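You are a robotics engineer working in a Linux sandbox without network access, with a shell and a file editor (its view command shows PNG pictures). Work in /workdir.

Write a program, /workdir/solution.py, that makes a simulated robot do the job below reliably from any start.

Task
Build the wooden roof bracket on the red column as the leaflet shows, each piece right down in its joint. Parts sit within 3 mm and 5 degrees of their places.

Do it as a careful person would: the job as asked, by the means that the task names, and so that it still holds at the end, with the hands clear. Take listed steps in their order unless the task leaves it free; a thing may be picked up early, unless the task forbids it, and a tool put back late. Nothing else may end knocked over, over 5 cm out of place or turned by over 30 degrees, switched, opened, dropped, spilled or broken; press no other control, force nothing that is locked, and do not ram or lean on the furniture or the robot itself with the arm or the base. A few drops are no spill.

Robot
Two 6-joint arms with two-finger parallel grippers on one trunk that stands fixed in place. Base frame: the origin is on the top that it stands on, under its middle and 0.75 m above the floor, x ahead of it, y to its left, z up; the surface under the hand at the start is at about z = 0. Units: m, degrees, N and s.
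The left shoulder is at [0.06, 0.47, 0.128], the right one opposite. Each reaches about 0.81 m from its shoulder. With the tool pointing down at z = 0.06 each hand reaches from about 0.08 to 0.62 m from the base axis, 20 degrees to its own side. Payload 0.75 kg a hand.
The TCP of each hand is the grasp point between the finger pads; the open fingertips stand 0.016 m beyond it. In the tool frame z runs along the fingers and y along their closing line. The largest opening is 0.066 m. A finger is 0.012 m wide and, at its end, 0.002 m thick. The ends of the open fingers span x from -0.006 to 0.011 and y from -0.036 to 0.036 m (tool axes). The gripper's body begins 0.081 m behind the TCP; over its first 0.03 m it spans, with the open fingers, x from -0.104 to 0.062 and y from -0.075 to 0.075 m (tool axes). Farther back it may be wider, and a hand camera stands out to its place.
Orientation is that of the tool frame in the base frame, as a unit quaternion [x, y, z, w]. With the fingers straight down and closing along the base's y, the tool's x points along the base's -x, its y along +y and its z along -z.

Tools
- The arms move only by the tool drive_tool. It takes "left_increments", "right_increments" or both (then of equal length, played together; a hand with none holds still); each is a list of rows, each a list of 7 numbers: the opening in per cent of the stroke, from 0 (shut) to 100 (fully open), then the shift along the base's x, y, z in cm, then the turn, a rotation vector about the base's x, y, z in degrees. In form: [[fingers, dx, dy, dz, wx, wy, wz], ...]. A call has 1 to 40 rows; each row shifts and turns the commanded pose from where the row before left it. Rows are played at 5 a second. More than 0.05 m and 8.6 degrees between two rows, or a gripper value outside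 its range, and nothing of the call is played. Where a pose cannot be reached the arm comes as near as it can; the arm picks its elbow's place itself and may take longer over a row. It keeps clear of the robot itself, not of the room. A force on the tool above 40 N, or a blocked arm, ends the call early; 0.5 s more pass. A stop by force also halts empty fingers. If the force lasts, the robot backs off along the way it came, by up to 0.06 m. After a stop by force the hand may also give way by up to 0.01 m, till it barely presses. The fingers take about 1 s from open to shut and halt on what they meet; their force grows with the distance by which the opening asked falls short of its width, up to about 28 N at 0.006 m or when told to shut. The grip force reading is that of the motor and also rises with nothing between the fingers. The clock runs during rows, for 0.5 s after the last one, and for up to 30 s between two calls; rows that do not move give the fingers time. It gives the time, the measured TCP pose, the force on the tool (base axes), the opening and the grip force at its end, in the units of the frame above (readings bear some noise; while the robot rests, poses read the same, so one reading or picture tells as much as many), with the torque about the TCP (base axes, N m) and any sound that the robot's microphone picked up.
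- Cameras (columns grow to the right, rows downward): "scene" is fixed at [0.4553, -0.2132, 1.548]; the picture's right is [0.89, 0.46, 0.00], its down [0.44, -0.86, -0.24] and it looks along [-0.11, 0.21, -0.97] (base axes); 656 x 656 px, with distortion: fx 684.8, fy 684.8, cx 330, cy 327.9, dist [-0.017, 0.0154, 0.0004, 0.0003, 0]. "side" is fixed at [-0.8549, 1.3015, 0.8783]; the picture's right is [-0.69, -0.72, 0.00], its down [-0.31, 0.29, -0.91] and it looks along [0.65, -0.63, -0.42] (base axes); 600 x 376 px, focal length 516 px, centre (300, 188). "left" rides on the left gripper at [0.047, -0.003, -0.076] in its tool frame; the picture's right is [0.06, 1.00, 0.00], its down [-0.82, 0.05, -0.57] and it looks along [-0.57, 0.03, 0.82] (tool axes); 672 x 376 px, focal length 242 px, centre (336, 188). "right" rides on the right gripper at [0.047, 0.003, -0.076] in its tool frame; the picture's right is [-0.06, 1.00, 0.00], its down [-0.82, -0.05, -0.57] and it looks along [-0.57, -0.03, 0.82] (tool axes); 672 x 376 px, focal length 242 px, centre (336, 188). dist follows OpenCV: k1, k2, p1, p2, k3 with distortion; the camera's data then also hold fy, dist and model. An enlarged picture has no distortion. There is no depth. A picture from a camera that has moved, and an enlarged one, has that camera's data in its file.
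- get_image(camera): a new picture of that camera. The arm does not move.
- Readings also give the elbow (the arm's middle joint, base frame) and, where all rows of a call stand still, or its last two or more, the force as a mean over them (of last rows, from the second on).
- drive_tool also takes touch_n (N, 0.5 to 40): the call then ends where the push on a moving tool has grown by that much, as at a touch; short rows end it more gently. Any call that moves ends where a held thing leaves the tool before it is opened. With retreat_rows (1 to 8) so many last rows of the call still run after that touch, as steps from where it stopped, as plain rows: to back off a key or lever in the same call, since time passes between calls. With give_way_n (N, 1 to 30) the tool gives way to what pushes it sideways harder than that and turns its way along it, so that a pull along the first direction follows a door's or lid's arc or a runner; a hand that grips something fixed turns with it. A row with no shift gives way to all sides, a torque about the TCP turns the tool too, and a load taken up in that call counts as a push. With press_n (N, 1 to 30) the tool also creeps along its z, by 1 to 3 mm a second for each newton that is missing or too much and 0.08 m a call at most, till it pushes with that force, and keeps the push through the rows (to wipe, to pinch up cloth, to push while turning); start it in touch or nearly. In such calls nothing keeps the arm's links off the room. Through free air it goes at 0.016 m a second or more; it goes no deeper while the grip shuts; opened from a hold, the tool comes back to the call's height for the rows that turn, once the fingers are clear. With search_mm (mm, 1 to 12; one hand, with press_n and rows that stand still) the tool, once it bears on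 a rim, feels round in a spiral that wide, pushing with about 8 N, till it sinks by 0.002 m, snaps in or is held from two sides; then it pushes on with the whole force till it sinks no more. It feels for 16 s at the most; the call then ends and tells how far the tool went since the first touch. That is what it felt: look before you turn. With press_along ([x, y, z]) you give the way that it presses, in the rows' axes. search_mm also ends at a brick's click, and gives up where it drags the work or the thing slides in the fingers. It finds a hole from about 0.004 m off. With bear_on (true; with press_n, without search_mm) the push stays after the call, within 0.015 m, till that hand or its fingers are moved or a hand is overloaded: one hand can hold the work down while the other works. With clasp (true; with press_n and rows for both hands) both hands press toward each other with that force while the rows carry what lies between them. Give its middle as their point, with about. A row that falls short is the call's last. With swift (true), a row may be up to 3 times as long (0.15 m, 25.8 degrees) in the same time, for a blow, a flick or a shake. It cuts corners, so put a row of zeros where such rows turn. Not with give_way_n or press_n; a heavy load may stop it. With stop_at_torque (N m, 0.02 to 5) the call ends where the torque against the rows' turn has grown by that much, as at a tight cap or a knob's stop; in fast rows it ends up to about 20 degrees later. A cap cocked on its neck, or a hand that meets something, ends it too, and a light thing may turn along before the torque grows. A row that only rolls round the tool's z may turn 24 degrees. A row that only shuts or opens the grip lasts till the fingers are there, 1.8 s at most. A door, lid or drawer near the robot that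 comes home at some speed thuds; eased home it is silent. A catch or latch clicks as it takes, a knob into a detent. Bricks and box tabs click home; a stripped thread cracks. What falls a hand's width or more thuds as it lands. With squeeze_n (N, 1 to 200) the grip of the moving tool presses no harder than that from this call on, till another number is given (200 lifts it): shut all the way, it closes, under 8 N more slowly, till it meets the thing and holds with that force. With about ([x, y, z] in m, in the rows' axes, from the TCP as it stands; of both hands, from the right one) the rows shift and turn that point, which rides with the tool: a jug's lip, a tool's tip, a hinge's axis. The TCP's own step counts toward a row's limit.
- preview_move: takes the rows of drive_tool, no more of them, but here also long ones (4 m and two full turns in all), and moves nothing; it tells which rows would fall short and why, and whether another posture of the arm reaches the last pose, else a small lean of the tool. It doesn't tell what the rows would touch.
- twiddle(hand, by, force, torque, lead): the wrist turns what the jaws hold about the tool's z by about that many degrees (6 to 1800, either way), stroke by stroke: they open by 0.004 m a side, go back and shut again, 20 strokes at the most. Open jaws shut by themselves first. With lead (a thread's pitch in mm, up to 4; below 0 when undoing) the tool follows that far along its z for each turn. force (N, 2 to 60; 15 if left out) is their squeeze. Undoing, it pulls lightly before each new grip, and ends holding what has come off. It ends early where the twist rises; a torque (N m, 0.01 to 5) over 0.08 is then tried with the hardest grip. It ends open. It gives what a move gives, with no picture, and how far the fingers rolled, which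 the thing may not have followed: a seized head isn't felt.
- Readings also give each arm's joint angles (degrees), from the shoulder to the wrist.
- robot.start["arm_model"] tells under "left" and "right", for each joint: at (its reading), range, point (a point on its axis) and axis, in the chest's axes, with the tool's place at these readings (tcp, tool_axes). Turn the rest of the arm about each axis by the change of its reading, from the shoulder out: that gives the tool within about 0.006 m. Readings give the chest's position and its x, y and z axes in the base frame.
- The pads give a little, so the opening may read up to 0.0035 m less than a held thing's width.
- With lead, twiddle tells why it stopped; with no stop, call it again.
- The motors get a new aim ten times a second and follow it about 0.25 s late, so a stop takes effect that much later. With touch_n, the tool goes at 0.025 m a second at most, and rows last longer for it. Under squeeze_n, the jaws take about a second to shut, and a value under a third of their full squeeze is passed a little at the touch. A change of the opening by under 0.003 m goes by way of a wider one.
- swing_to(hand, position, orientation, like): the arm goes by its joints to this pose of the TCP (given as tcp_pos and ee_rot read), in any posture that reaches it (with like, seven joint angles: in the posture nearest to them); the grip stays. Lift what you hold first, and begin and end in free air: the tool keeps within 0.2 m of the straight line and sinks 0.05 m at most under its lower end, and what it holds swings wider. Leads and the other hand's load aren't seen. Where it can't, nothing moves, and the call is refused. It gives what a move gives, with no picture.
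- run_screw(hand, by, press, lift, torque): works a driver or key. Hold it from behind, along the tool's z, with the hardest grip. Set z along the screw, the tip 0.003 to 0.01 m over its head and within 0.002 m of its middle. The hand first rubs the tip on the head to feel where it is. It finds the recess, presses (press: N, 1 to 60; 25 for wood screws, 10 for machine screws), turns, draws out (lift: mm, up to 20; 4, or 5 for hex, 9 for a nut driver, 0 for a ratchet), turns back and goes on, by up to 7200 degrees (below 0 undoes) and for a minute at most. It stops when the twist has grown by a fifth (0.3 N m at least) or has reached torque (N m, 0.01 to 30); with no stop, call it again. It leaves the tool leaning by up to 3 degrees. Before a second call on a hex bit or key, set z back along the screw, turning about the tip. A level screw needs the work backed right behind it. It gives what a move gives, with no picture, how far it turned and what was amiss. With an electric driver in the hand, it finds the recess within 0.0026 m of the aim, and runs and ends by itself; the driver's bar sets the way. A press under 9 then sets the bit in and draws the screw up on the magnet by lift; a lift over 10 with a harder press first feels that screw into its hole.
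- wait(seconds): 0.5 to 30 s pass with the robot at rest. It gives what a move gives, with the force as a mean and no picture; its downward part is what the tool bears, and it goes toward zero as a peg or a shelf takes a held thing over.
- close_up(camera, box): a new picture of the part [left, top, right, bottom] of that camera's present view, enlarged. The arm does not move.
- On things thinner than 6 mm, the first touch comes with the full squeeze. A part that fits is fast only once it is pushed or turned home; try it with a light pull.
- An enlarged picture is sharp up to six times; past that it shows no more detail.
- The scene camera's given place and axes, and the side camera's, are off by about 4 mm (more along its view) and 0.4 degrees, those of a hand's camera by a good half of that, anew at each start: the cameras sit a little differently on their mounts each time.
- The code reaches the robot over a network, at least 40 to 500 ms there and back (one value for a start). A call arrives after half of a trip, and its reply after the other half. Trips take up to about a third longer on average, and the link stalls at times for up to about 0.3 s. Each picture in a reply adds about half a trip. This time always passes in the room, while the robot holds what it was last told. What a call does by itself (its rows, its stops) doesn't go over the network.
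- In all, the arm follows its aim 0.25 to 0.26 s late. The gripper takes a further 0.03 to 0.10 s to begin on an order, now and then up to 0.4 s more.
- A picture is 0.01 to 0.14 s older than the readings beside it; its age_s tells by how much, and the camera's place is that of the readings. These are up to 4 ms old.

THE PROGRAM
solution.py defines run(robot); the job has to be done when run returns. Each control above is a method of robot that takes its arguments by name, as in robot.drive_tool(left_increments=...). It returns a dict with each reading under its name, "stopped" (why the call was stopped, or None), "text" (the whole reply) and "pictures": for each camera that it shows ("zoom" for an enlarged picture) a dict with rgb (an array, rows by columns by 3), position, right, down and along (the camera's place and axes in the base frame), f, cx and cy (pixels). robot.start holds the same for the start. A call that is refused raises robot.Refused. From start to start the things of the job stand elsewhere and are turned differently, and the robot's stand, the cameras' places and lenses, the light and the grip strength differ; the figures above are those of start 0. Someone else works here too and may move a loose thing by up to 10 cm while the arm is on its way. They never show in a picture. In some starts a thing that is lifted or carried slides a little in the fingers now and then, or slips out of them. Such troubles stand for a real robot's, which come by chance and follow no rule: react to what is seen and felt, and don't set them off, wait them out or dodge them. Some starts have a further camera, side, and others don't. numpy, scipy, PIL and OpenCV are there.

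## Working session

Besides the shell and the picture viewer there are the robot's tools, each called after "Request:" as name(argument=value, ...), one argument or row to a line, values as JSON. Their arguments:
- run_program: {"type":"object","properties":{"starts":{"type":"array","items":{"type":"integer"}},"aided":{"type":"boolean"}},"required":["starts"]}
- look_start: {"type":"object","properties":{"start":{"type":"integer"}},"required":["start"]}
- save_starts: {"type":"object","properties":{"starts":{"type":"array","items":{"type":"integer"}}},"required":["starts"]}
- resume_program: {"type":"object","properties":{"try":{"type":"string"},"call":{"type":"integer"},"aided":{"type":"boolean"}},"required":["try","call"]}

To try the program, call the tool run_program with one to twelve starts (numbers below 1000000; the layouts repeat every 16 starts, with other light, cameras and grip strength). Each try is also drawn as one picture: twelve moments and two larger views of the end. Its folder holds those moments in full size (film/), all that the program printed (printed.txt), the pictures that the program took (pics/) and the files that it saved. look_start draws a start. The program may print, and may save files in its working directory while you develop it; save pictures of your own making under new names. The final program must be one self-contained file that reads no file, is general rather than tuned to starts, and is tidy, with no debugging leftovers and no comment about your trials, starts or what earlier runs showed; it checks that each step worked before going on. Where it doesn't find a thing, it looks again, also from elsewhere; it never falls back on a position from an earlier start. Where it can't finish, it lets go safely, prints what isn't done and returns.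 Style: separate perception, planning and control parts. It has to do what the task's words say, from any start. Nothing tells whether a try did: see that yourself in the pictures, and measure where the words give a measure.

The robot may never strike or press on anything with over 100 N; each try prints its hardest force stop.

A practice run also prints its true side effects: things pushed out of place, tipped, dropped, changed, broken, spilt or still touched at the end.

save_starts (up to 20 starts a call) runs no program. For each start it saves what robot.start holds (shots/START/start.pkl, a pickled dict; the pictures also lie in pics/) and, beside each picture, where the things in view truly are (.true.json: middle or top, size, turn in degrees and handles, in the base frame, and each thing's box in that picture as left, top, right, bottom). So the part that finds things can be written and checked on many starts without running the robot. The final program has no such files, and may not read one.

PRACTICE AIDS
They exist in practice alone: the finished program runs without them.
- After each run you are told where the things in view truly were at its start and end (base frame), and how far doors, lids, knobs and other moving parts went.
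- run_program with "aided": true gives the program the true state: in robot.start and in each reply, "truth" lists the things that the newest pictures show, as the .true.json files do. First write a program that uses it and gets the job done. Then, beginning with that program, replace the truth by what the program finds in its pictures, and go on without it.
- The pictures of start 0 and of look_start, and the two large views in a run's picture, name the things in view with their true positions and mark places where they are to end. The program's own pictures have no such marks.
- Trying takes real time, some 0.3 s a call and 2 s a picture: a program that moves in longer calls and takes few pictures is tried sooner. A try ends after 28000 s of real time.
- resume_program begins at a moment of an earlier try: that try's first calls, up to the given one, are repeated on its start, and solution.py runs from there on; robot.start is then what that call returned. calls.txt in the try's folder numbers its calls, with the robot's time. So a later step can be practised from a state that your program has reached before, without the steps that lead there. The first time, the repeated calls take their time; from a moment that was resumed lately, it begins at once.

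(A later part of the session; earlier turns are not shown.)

View /tmp/m0.png

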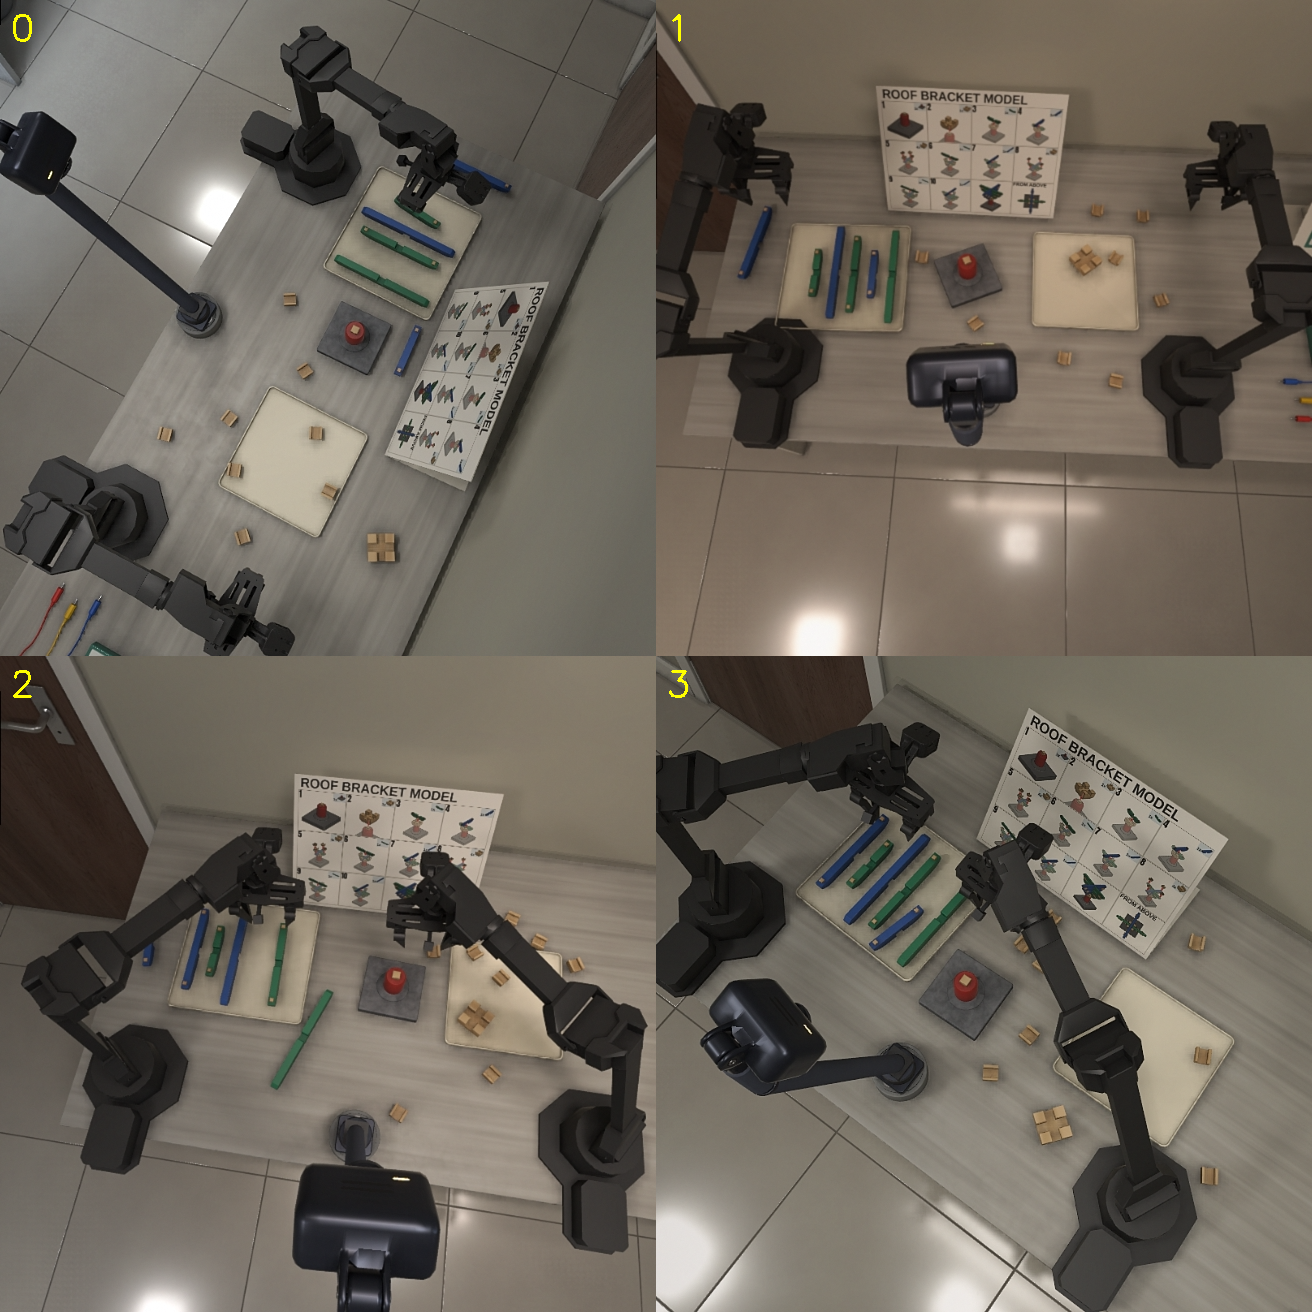

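View /tmp/m1.png

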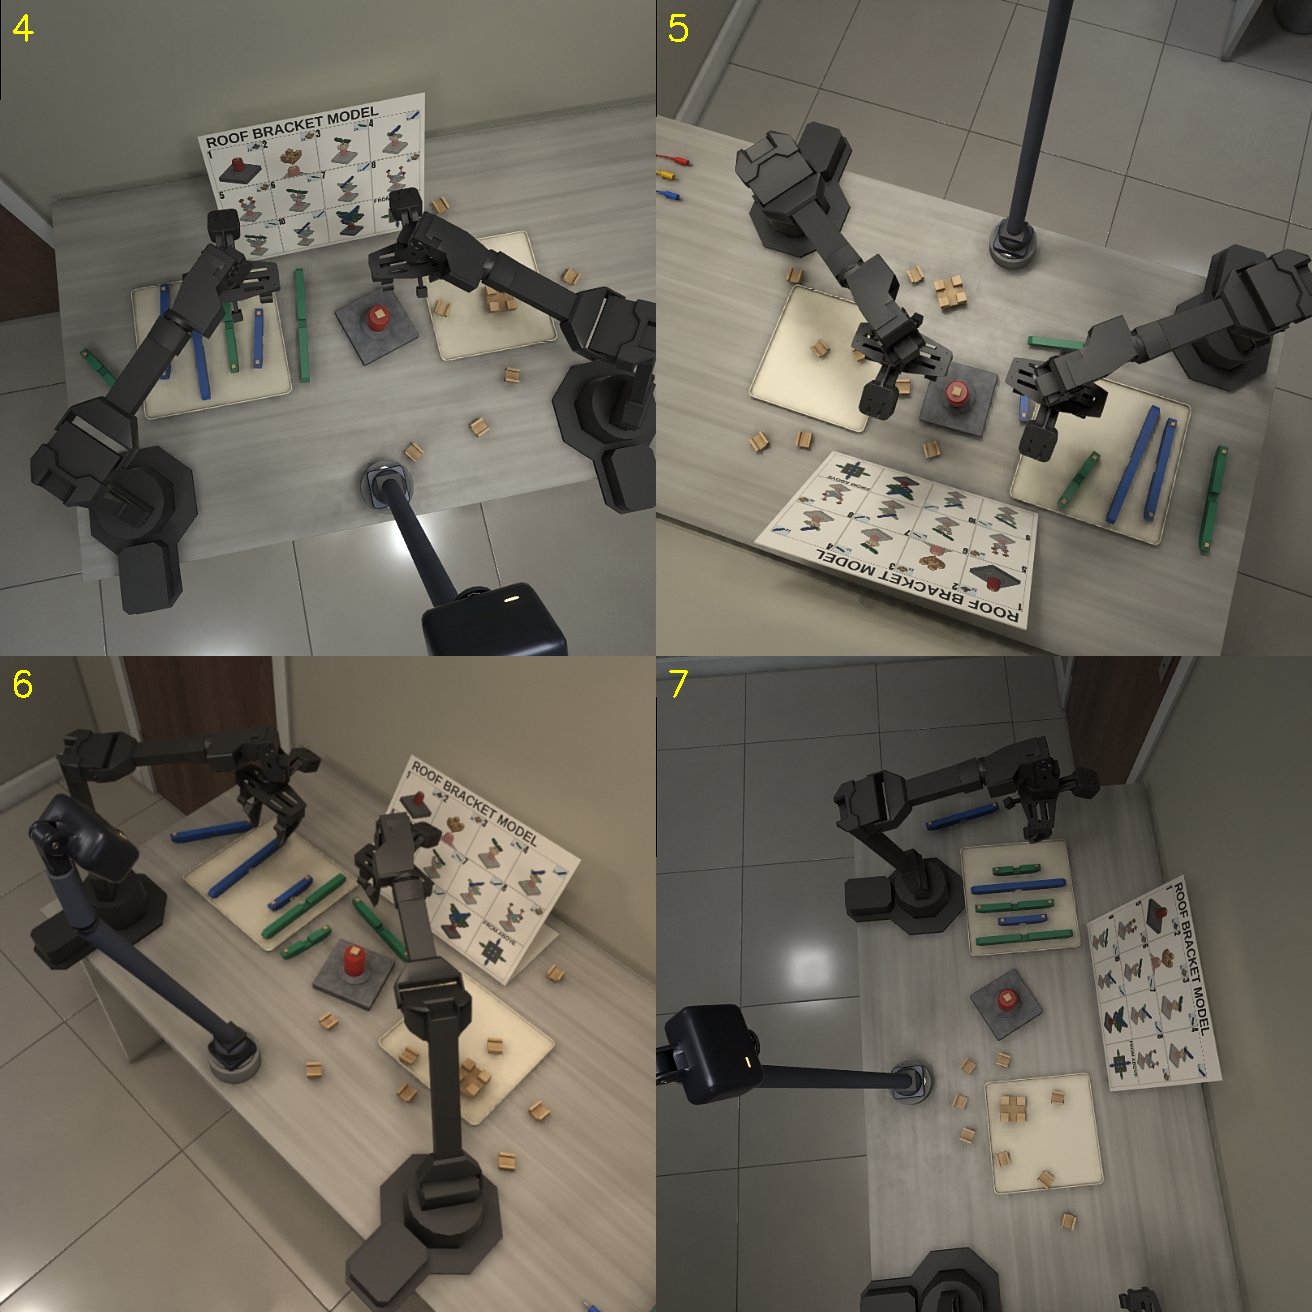

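```bash
cd /workdir; cat > /tmp/m2.py <<'EOF'
import pickle, json, numpy as np, cv2, glob
for s in range(16):
    th={}
    for f in glob.glob(f'shots/{s}/pics/*.true.json'):
        for t in json.load(open(f))['things']:
            th[(t['name'],tuple(t['centre']))]=t
    d=pickle.load(open(f'shots/{s}/start.pkl','rb'))
    print('---',s,len(th), d['arm_model']['left']['point'][1], d['arm_model']['right']['point'][1], np.round(d['pictures']['side']['position'],2))
    line=[]
    for k,t in sorted(th.items()):
        nm=''.join(w[0] for w in t['name'].split())
        line.append(f"{nm}({t['centre'][0]:.2f},{t['centre'][1]:.2f},{t['yaw']:.0f}{',T%d'%t['tilt'] if t['tilt'] else ''})")
    print(' '.join(line))
sizes=set()
for s in range(16):
    for f in glob.glob(f'shots/{s}/pics/*.true.json'):
        for t in json.load(open(f))['things']:
            sizes.add((t['name'],tuple(t['size']),tuple(t['foot_top_z'])))
for x in sorted(sizes): print(x)
EOF
python3 /tmp/m2.py
cat > solution.py <<'EOF'
import numpy as np
def run(robot):
    for r_ in range(3):
        for c in range(2):
            r = robot.close_up(camera='scene', box=[220+c*90,100+r_*38,220+c*90+109,100+r_*38+60])
EOF
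```

```text
--- 0 16 [0.06, 0.47, 0.0] [0.06, -0.47, 0.0] [-0.85  1.3   0.88]
bb(0.34,0.41,-1) gb(0.34,0.27,-1) lb(0.60,-0.27,-62) lba(0.41,0.62,179) lga(0.34,0.36,-1) mc(0.34,0.12,-89) sba(0.46,0.15,93) sga(0.34,0.46,171) sb(0.07,-0.27,-74) sb(0.17,0.13,30) sb(0.17,-0.17,-100) sb(0.24,-0.27,109) sb(0.28,-0.00,-119) sb(0.32,-0.38,-44) sb(0.36,-0.12,115) sb(0.45,-0.21,-179)
--- 1 16 [0.06, 0.47, 0.0] [0.06, -0.47, 0.0] [-0.35 -0.76  0.61]
bb(0.29,0.36,1) gb(0.28,0.22,1) lb(0.34,-0.24,130) lba(0.36,0.57,171) lga(0.28,0.32,1) mc(0.29,0.04,-156) sba(0.28,0.27,1) sga(0.28,0.41,1) sb(0.04,-0.30,-102) sb(0.09,-0.19,172) sb(0.17,0.02,-50) sb(0.25,-0.42,19) sb(0.34,0.16,176) sb(0.35,-0.32,149) sb(0.48,-0.39,179) sb(0.49,-0.28,173)
--- 2 16 [0.06, 0.47, 0.0] [0.06, -0.47, 0.0] [-0.54 -0.9   0.68]
bb(0.35,0.32,0) gb(0.19,0.14,-20) lb(0.28,-0.22,-122) lba(0.35,0.41,0) lga(0.34,0.22,2) mc(0.33,-0.04,-94) sba(0.36,0.52,-171) sga(0.35,0.36,0) sb(0.06,-0.08,154) sb(0.17,-0.27,51) sb(0.39,-0.28,48) sb(0.43,-0.12,-172) sb(0.44,-0.22,130) sb(0.44,-0.44,-155) sb(0.49,-0.36,-112) sb(0.54,-0.30,70)
--- 3 16 [0.06, 0.47, 0.0] [0.06, -0.47, 0.0] [-0.5  -1.1   0.58]
bb(0.29,0.26,-3) gb(0.29,0.12,-3) lb(0.08,-0.28,52) lba(0.30,0.35,-3) lga(0.29,0.22,-3) mc(0.19,-0.01,2) sba(0.22,0.18,-13) sga(0.30,0.31,-3) sb(0.10,-0.13,-57) sb(0.17,-0.55,-150) sb(0.20,-0.15,-95) sb(0.33,-0.09,88) sb(0.34,-0.04,-6) sb(0.35,-0.43,24) sb(0.41,-0.05,-7) sb(0.54,-0.30,20)
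--- 4 16 [0.06, 0.47, 0.0] [0.06, -0.47, 0.0] [ 0.36 -0.96  0.41]
bb(0.35,0.32,0) gb(0.35,0.10,173) lb(0.33,-0.31,176) lba(0.39,0.38,173) lga(0.38,0.25,179) mc(0.32,-0.05,-73) sba(0.34,0.20,169) sga(0.33,0.52,34) sb(0.05,-0.07,36) sb(0.08,-0.21,-67) sb(0.17,-0.30,69) sb(0.33,-0.19,-33) sb(0.34,-0.38,5) sb(0.35,-0.48,-44) sb(0.44,-0.30,-179) sb(0.56,-0.24,-162)
--- 5 16 [0.06, 0.47, 0.0] [0.06, -0.47, 0.0] [-0.41  0.72  0.54]
bb(0.36,0.36,173) gb(0.17,0.21,-79) lb(0.14,-0.09,-147) lba(0.35,0.41,0) lga(0.38,0.52,-178) mc(0.34,-0.01,-87) sba(0.29,0.12,-167) sga(0.42,0.27,161) sb(0.13,-0.18,45) sb(0.20,-0.42,-175) sb(0.32,-0.23,135) sb(0.34,-0.31,61) sb(0.36,-0.12,109) sb(0.46,-0.02,-146) sb(0.52,-0.27,9) sb(0.55,-0.35,56)
--- 6 16 [0.06, 0.47, 0.0] [0.06, -0.47, 0.0] [-0.14  0.94  0.52]
bb(0.34,0.36,-176) gb(0.35,0.18,0) lb(0.28,-0.35,3) lba(0.36,0.50,-31) lga(0.43,0.02,-100) mc(0.30,-0.02,19) sba(0.35,0.23,0) sga(0.29,0.10,172) sb(0.09,-0.13,-43) sb(0.18,-0.28,-175) sb(0.19,-0.07,176) sb(0.21,-0.49,128) sb(0.24,-0.23,100) sb(0.33,-0.48,-7) sb(0.38,-0.34,-50) sb(0.60,-0.32,7)
--- 7 16 [0.06, 0.47, 0.0] [0.06, -0.47, 0.0] [-0.28 -0.77  0.55]
bb(0.30,0.47,0) gb(0.30,0.33,0) lb(0.23,-0.08,173) lba(0.18,0.68,-167) lga(0.29,0.41,-1) mc(0.24,0.17,-63) sba(0.30,0.38,0) sga(0.30,0.51,0) sb(0.11,-0.05,-116) sb(0.12,-0.13,154) sb(0.14,0.03,-134) sb(0.20,-0.19,102) sb(0.22,0.03,-24) sb(0.29,-0.24,134) sb(0.33,-0.34,-112) sb(0.34,-0.07,-15)
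--- 8 16 [0.06, 0.47, 0.0] [0.06, -0.47, 0.0] [-0.09  1.14  0.48]
bb(0.30,0.47,0) gb(0.30,0.33,0) lb(0.32,-0.13,-89) lba(0.30,0.68,-166) lga(0.30,0.42,0) mc(0.33,0.17,-51) sba(0.30,0.38,0) sga(0.35,0.55,147) sb(0.02,0.09,-13) sb(0.05,-0.08,156) sb(0.09,-0.28,-31) sb(0.22,-0.05,-137) sb(0.25,-0.24,88) sb(0.30,-0.34,4) sb(0.34,0.04,-88) sb(0.39,-0.31,117)
--- 9 16 [0.06, 0.47, 0.0] [0.06, -0.47, 0.0] [-0.34 -1.15  0.51]
bb(0.25,0.61,159) gb(0.33,0.26,0) lb(0.42,-0.14,29) lba(0.33,0.49,0) lga(0.37,0.18,173) mc(0.31,0.06,-97) sba(0.38,0.35,180) sga(0.37,0.44,176) sb(0.08,-0.11,-131) sb(0.17,0.08,87) sb(0.18,0.14,150) sb(0.18,0.00,-40) sb(0.42,0.07,-139) sb(0.42,-0.28,158) sb(0.42,-0.04,-44) sb(0.49,-0.30,107)
--- 10 16 [0.06, 0.47, 0.0] [0.06, -0.47, 0.0] [0.01 1.   0.52]
bb(0.38,0.50,-16) gb(0.32,0.21,-8) lb(0.27,-0.31,106) lba(0.35,0.44,-8) lga(0.33,0.30,-8) mc(0.36,-0.04,105) sba(0.29,0.35,178) sga(0.34,0.39,-8) sb(0.12,-0.14,59) sb(0.19,-0.38,58) sb(0.21,0.11,165) sb(0.34,-0.33,39) sb(0.45,-0.22,74) sb(0.48,-0.05,5) sb(0.52,-0.46,58) sb(0.56,-0.23,93)
--- 11 16 [0.06, 0.47, 0.0] [0.06, -0.47, 0.0] [-0.72 -0.82  0.48]
bb(0.32,0.53,2) gb(0.25,0.31,-180) lb(0.46,0.19,37) lba(0.31,0.72,-165) lga(0.33,0.48,2) mc(0.33,0.20,-89) sba(0.39,0.44,-4) sga(0.28,0.62,-25) sb(0.13,-0.28,126) sb(0.16,-0.02,95) sb(0.20,0.18,-94) sb(0.26,-0.28,-180) sb(0.34,-0.16,-14) sb(0.36,0.10,-179) sb(0.37,-0.32,110) sb(0.65,-0.10,40)
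--- 12 16 [0.06, 0.47, 0.0] [0.06, -0.47, 0.0] [-0.12  0.23  1.48]
bb(0.35,0.32,0) gb(0.35,0.18,0) lb(0.36,-0.21,92) lba(0.35,0.51,147) lga(0.35,0.27,0) mc(0.32,-0.01,-97) sba(0.35,0.23,0) sga(0.35,0.36,0) sb(0.17,-0.37,2) sb(0.28,-0.37,21) sb(0.43,-0.05,-75) sb(0.43,0.08,-147) sb(0.45,0.01,69) sb(0.47,-0.11,165) sb(0.53,-0.41,-23) sb(0.58,-0.25,-22)
--- 13 16 [0.06, 0.47, 0.0] [0.06, -0.47, 0.0] [0.49 0.98 0.54]
bb(0.34,0.30,-2) gb(0.34,0.17,-2) lb(0.16,-0.26,-110) lba(0.42,0.51,-27) lga(0.34,0.26,-2) mc(0.33,0.04,4) sba(0.34,0.21,-2) sga(0.31,0.40,18) sb(0.07,-0.33,-157) sb(0.11,-0.14,66) sb(0.28,-0.38,93) sb(0.33,-0.09,-29) sb(0.38,-0.47,10) sb(0.40,-0.11,53) sb(0.44,-0.46,-96) sb(0.51,-0.27,106)
--- 14 16 [0.06, 0.47, 0.0] [0.06, -0.47, 0.0] [ 0.49 -1.2   0.72]
bb(0.30,0.32,1) gb(0.30,0.18,1) lb(0.36,-0.34,10) lba(0.29,0.41,1) lga(0.30,0.27,1) mc(0.21,0.04,-156) sba(0.30,0.23,1) sga(0.28,0.51,-6) sb(0.07,-0.12,-144) sb(0.13,-0.29,74) sb(0.15,-0.37,-33) sb(0.17,-0.10,175) sb(0.25,-0.11,-7) sb(0.26,-0.47,81) sb(0.32,-0.48,7) sb(0.42,-0.09,-75)
--- 15 16 [0.06, 0.47, 0.0] [0.06, -0.47, 0.0] [0.59 1.04 0.59]
bb(0.35,0.42,-1) gb(0.34,0.28,-1) lb(0.16,-0.17,86) lba(0.35,0.51,-1) lga(0.38,0.62,-164) mc(0.34,0.14,-25) sba(0.36,0.33,173) sga(0.36,0.46,-172) sb(0.15,-0.32,-71) sb(0.18,0.12,62) sb(0.20,0.02,-9) sb(0.26,-0.27,-13) sb(0.34,-0.04,-69) sb(0.37,-0.36,76) sb(0.49,-0.37,157) sb(0.53,-0.22,101)
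('blue beam', (0.244, 0.016, 0.022), (0.0, 0.022))
('blue beam', (0.244, 0.016, 0.022), (0.004, 0.026))
('green beam', (0.244, 0.016, 0.022), (0.0, 0.022))
('green beam', (0.244, 0.016, 0.022), (0.004, 0.026))
('large block', (0.056, 0.056, 0.033), (0.0, 0.033))
('large block', (0.056, 0.056, 0.033), (0.004, 0.037))
('long blue arm', (0.2, 0.016, 0.028), (0.0, 0.028))
('long blue arm', (0.2, 0.016, 0.028), (0.004, 0.032))
('long green arm', (0.2, 0.016, 0.028), (0.0, 0.028))
('long green arm', (0.2, 0.016, 0.028), (0.004, 0.032))
('model column', (0.13, 0.13, 0.094), (0.0, 0.094))
('short blue arm', (0.124, 0.016, 0.028), (0.0, 0.028))
('short blue arm', (0.124, 0.016, 0.028), (0.004, 0.032))
('short green arm', (0.124, 0.016, 0.028), (0.0, 0.028))
('short green arm', (0.124, 0.016, 0.028), (0.004, 0.032))
('small block', (0.028, 0.028, 0.02), (0.0, 0.02))
('small block', (0.028, 0.028, 0.02), (0.004, 0.024))
```

Request:
run_program(
  starts=[1],
  aided=true,
)

```text
start 1: the program ran to its end; ended at 1 s after 6 calls; force stops 0; side effects: none; picture: runs/003_start1/film.png
truly, at the start (base frame, m): model column middle [0.293, 0.042, 0.047], turned -156.0 degrees; large block middle [0.338, -0.24, 0.021], turned 130.0 degrees; short green arm middle [0.278, 0.408, 0.018], turned 1.0 degrees; short blue arm middle [0.281, 0.27, 0.018], turned 1.0 degrees; small block middle [0.352, -0.316, 0.014], turned 149.0 degrees; small block middle [0.248, -0.42, 0.01], turned 19.0 degrees; small block middle [0.335, 0.156, 0.01], turned 176.0 degrees; small block middle [0.488, -0.275, 0.01], turned 173.0 degrees; long green arm middle [0.28, 0.316, 0.018], turned 1.0 degrees; long blue arm middle [0.356, 0.571, 0.014], turned 171.0 degrees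; small block middle [0.168, 0.017, 0.01], turned -50.0 degrees; small block middle [0.476, -0.389, 0.01], turned 179.0 degrees; small block middle [0.045, -0.305, 0.01], turned -102.0 degrees; small block middle [0.094, -0.189, 0.01], turned 172.0 degrees; green beam middle [0.282, 0.224, 0.015], turned 1.0 degrees; blue beam middle [0.287, 0.361, 0.015], turned 1.0 degrees
truly, at the end (base frame, m): model column middle [0.293, 0.042, 0.047], turned -156.0 degrees; large block middle [0.338, -0.24, 0.021], turned 130.0 degrees; short green arm middle [0.278, 0.408, 0.018], turned 1.0 degrees; short blue arm middle [0.281, 0.27, 0.018], turned 1.0 degrees; small block middle [0.352, -0.316, 0.014], turned 149.0 degrees; small block middle [0.248, -0.42, 0.01], turned 19.0 degrees; small block middle [0.335, 0.156, 0.01], turned 176.0 degrees; small block middle [0.488, -0.275, 0.01], turned 173.0 degrees; long green arm middle [0.28, 0.316, 0.018], turned 1.0 degrees; long blue arm middle [0.356, 0.571, 0.014], turned 171.0 degrees; small block middle [0.168, 0.017, 0.01], turned -50.0 degrees; small block middle [0.476, -0.389, 0.01], turned 179.0 degrees; small block middle [0.045, -0.305, 0.01], turned -102.0 degrees; small block middle [0.094, -0.189, 0.01], turned 172.0 degrees; green beam middle [0.282, 0.224, 0.015], turned 1.0 degrees; blue beam middle [0.287, 0.361, 0.015], turned 1.0 degrees
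```

```bash
cd /workdir; python3 -c "
import cv2,numpy as np
ims=[cv2.imread(f'runs/003_start1/pics/00{i}_zoom.png') for i in range(1,7)]
print([i.shape for i in ims])
ims=[i[130:530] for i in ims]
m=np.vstack([np.hstack(ims[0:2]),np.hstack(ims[2:4]),np.hstack(ims[4:6])])
cv2.imwrite('/tmp/l.png',m)
"
```

```text
[(656, 656, 3), (656, 656, 3), (656, 656, 3), (656, 656, 3), (656, 656, 3), (656, 656, 3)]
```

View /tmp/l.png

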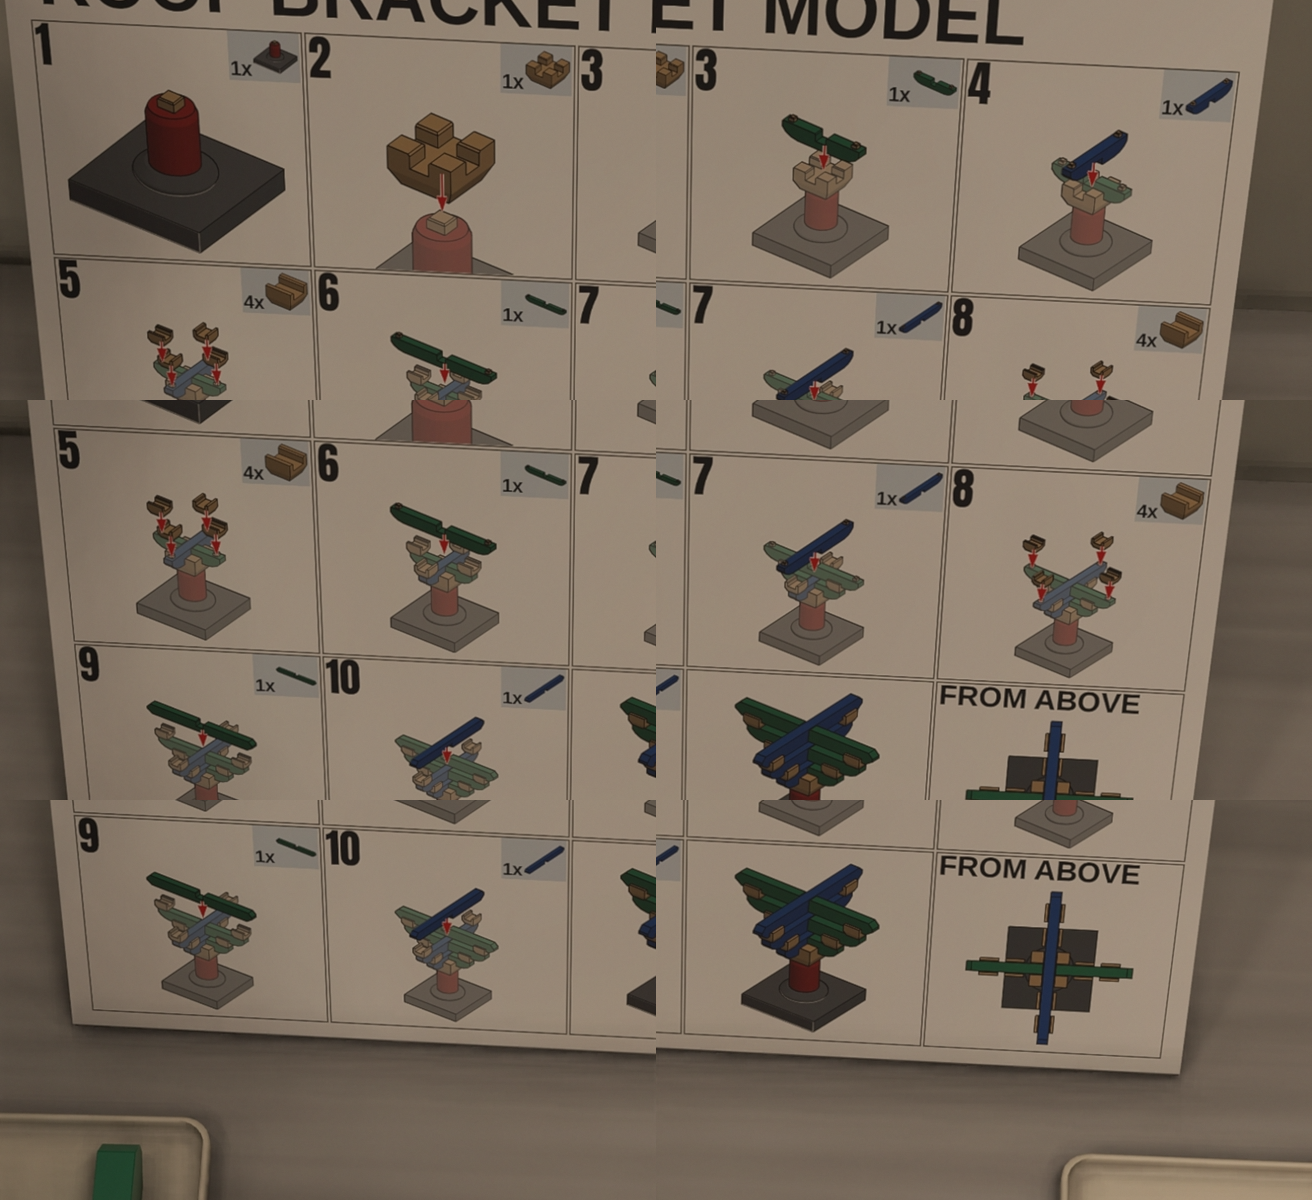

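```bash
cd /workdir; cat > solution.py <<'EOF'
import numpy as np, time, os, pickle
def run(robot):
    print(os.getcwd(), os.cpu_count())
    log=[]
    def mv(rows, **k):
        t=time.time()
        r=robot.drive_tool(left_increments=rows, **k)
        print(f"{time.time()-t:.2f}s t={r['t']}", rows[0], len(rows), r['left_tcp_pos'], r['left_ee_rot'], r['left_joint angles'], r['left_force'], list(r['pictures']), r['stopped'])
        return r
    r=mv([[100,0,0,0,0,0,0]])
    print(r['text']); print(r.keys())
    r=mv([[100,0,0,0,0,0,0]])
    r=mv([[100,0,0,-2,0,0,0]]*5)
    r=mv([[100,0,0,0,0,0,0]])
    for i in range(6): mv([[100,0.1,0,0,0,0,0]])
    for i in range(8): mv([[100,-0.1,0,0,0,0,0]])
    for i in range(6): mv([[100,0,0.1,0,0,0,0]])
    for i in range(8): mv([[100,0,-0.1,0,0,0,0]])
    for i in range(8): mv([[100,0,0,0.2,0,0,0]])
    for i in range(8): mv([[100,0,0,-0.2,0,0,0]])
    r=robot.wait(seconds=10); print(r['text'])
    t=time.time(); r=robot.get_image(camera='left'); print(time.time()-t, r.keys(), r['text'])
    t=time.time(); r=robot.close_up(camera='left', box=[200,50,470,200]); print(time.time()-t, r.keys(), r['text'], r['pictures']['zoom']['rgb'].shape)
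    t=time.time(); r=robot.get_image(camera='scene'); print(time.time()-t, r.keys(), r['text'])
    t=time.time(); r=robot.preview_move(left_increments=[[100,0,-60,0,0,0,0]]); print(time.time()-t, r.keys(), r['text'])
EOF
```

```text
(no output)
```

Request:
run_program(
  starts=[0],
  aided=true,
)

```text
start 0: the program ran to its end; ended at 48 s after 53 calls; force stops 0; side effects: none; picture: runs/004_start0/film.png
truly, at the start (base frame, m): model column middle [0.341, 0.118, 0.047], turned -89.0 degrees; large block middle [0.597, -0.267, 0.017], turned -62.0 degrees; short green arm middle [0.337, 0.46, 0.018], turned 171.0 degrees; short blue arm middle [0.463, 0.146, 0.014], turned 93.0 degrees; small block middle [0.446, -0.214, 0.014], turned -179.0 degrees; small block middle [0.175, -0.175, 0.01], turned -100.0 degrees; small block middle [0.24, -0.269, 0.014], turned 109.0 degrees; small block middle [0.275, -0.002, 0.01], turned -119.0 degrees; long green arm middle [0.338, 0.36, 0.018], turned -1.0 degrees; long blue arm middle [0.411, 0.62, 0.014], turned 179.0 degrees; small block middle [0.065, -0.271, 0.01], turned -74.0 degrees; small block middle [0.362, -0.116, 0.014], turned 115.0 degrees; small block middle [0.166, 0.131, 0.01], turned 30.0 degrees; small block middle [0.324, -0.384, 0.01], turned -44.0 degrees; green beam middle [0.336, 0.268, 0.015], turned -1.0 degrees; blue beam middle [0.339, 0.406, 0.015], turned -1.0 degrees
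truly, at the end (base frame, m): model column middle [0.341, 0.118, 0.047], turned -89.0 degrees; large block middle [0.597, -0.267, 0.017], turned -62.0 degrees; short green arm middle [0.337, 0.46, 0.018], turned 171.0 degrees; short blue arm middle [0.463, 0.146, 0.014], turned 93.0 degrees; small block middle [0.446, -0.214, 0.014], turned -179.0 degrees; small block middle [0.175, -0.175, 0.01], turned -100.0 degrees; small block middle [0.24, -0.269, 0.014], turned 109.0 degrees; small block middle [0.275, -0.002, 0.01], turned -119.0 degrees; long green arm middle [0.338, 0.36, 0.018], turned -1.0 degrees; long blue arm middle [0.411, 0.62, 0.014], turned 179.0 degrees; small block middle [0.065, -0.271, 0.01], turned -74.0 degrees; small block middle [0.362, -0.116, 0.014], turned 115.0 degrees; small block middle [0.166, 0.131, 0.01], turned 30.0 degrees; small block middle [0.324, -0.384, 0.01], turned -44.0 degrees; green beam middle [0.336, 0.268, 0.015], turned -1.0 degrees; blue beam middle [0.339, 0.406, 0.015], turned -1.0 degrees
t=32.5 [100, 0, 0, -0.2, 0, 0, 0] 1 [0.3454, 0.3695, 0.2267] [0.0, 1.0, 0.003, -0.008] [19.5, -10.1, 0.0, 101.4, -0.1, 89.6, 19.4] [5.0, -2.3, 4.8] [] None
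0.38s t=33.2 [100, 0, 0, -0.2, 0, 0, 0] 1 [0.3456, 0.3695, 0.2247] [0.0, 1.0, 0.003, -0.007] [19.5, -10.1, 0.0, 101.9, -0.1, 89.1, 19.4] [5.8, -1.9, 4.2] [] None
0.40s t=34.0 [100, 0, 0, -0.2, 0, 0, 0] 1 [0.3448, 0.3696, 0.2217] [0.0, 1.0, 0.004, -0.009] [19.5, -10.1, 0.0, 102.4, -0.1, 88.8, 19.4] [7.4, -1.6, 4.3] [] None
0.39s t=34.7 [100, 0, 0, -0.2, 0, 0, 0] 1 [0.3452, 0.3697, 0.2208] [0.0, 1.0, 0.003, -0.008] [19.5, -10.1, 0.0, 102.6, -0.1, 88.5, 19.4] [6.2, -2.3, 3.5] [] None
0.39s t=35.5 [100, 0, 0, -0.2, 0, 0, 0] 1 [0.3454, 0.3694, 0.2194] [0.0, 1.0, 0.003, -0.007] [19.5, -10.1, 0.0, 102.9, -0.1, 88.1, 19.4] [4.5, -1.8, 5.0] [] None
0.37s t=36.2 [100, 0, 0, -0.2, 0, 0, 0] 1 [0.346, 0.3696, 0.2184] [0.0, 1.0, 0.003, -0.006] [19.5, -10.1, 0.0, 103.1, -0.1, 87.8, 19.4] [4.3, -1.5, 4.9] [] None
0.37s t=37.0 [100, 0, 0, -0.2, 0, 0, 0] 1 [0.3455, 0.3694, 0.2164] [0.0, 1.0, 0.003, -0.006] [19.5, -10.1, 0.0, 103.5, -0.1, 87.4, 19.4] [5.3, -1.0, 4.6] [] None
t: 47.5
left_tcp_pos: [0.345, 0.3695, 0.2155]
left_ee_rot: [0.001, 1.0, 0.004, -0.007]
left_force: [2.5, -0.4, 2.7]
left_mean force: [3.33, -0.78, 2.93]
left_ft_torque: [0.07, 0.16, -0.01]
left_grip_width: 0.0662
left_grasp_force: 0.0
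left_joint angles: [19.5, -10.1, 0.0, 103.7, -0.1, 87.3, 19.4]
left_elbow: [0.0684, 0.4668, 0.4337]
right_tcp_pos: [0.3948, -0.4698, 0.2028]
right_ee_rot: [-0.001, 1.0, -0.002, -0.006]
right_force: [0.5, -0.9, 0.2]
right_mean force: [0.54, -0.07, 0.02]
right_ft_torque: [0.01, 0.02, 0.03]
right_grip_width: 0.0659
right_grasp_force: 0.1
right_joint angles: [0.1, -3.9, 0.0, 99.5, -0.2, 85.3, 0.0]
right_elbow: [0.0986, -0.469, 0.4317]
chest position: [-0.0001, 0.0002, 0.128]
chest axes: [[1.0, 0.0, 0.0], [0.0, 1.0, 0.0], [0.0, 0.0, 1.0]]
1.1534676551818848 dict_keys(['stopped', 'text', 'taken', 'truth', 'pictures']) taken
0.514756441116333 dict_keys(['stopped', 'text', '2.49 times; it has an f, cx and cy of its own', 'truth', 'pictures']) 2.49 times; it has an f, cx and cy of its own (376, 672, 3)
1.095407485961914 dict_keys(['stopped', 'text', 'taken', 'truth', 'pictures']) taken
0.2125377655029297 dict_keys(['stopped', 'text', 'left hand would fall short', 'truth', 'pictures']) left hand would fall short: row 1 (row 1: the arm is stretched; short by 0.25 m and 0.0 degrees; no clear posture reaches the last pose from here)
```

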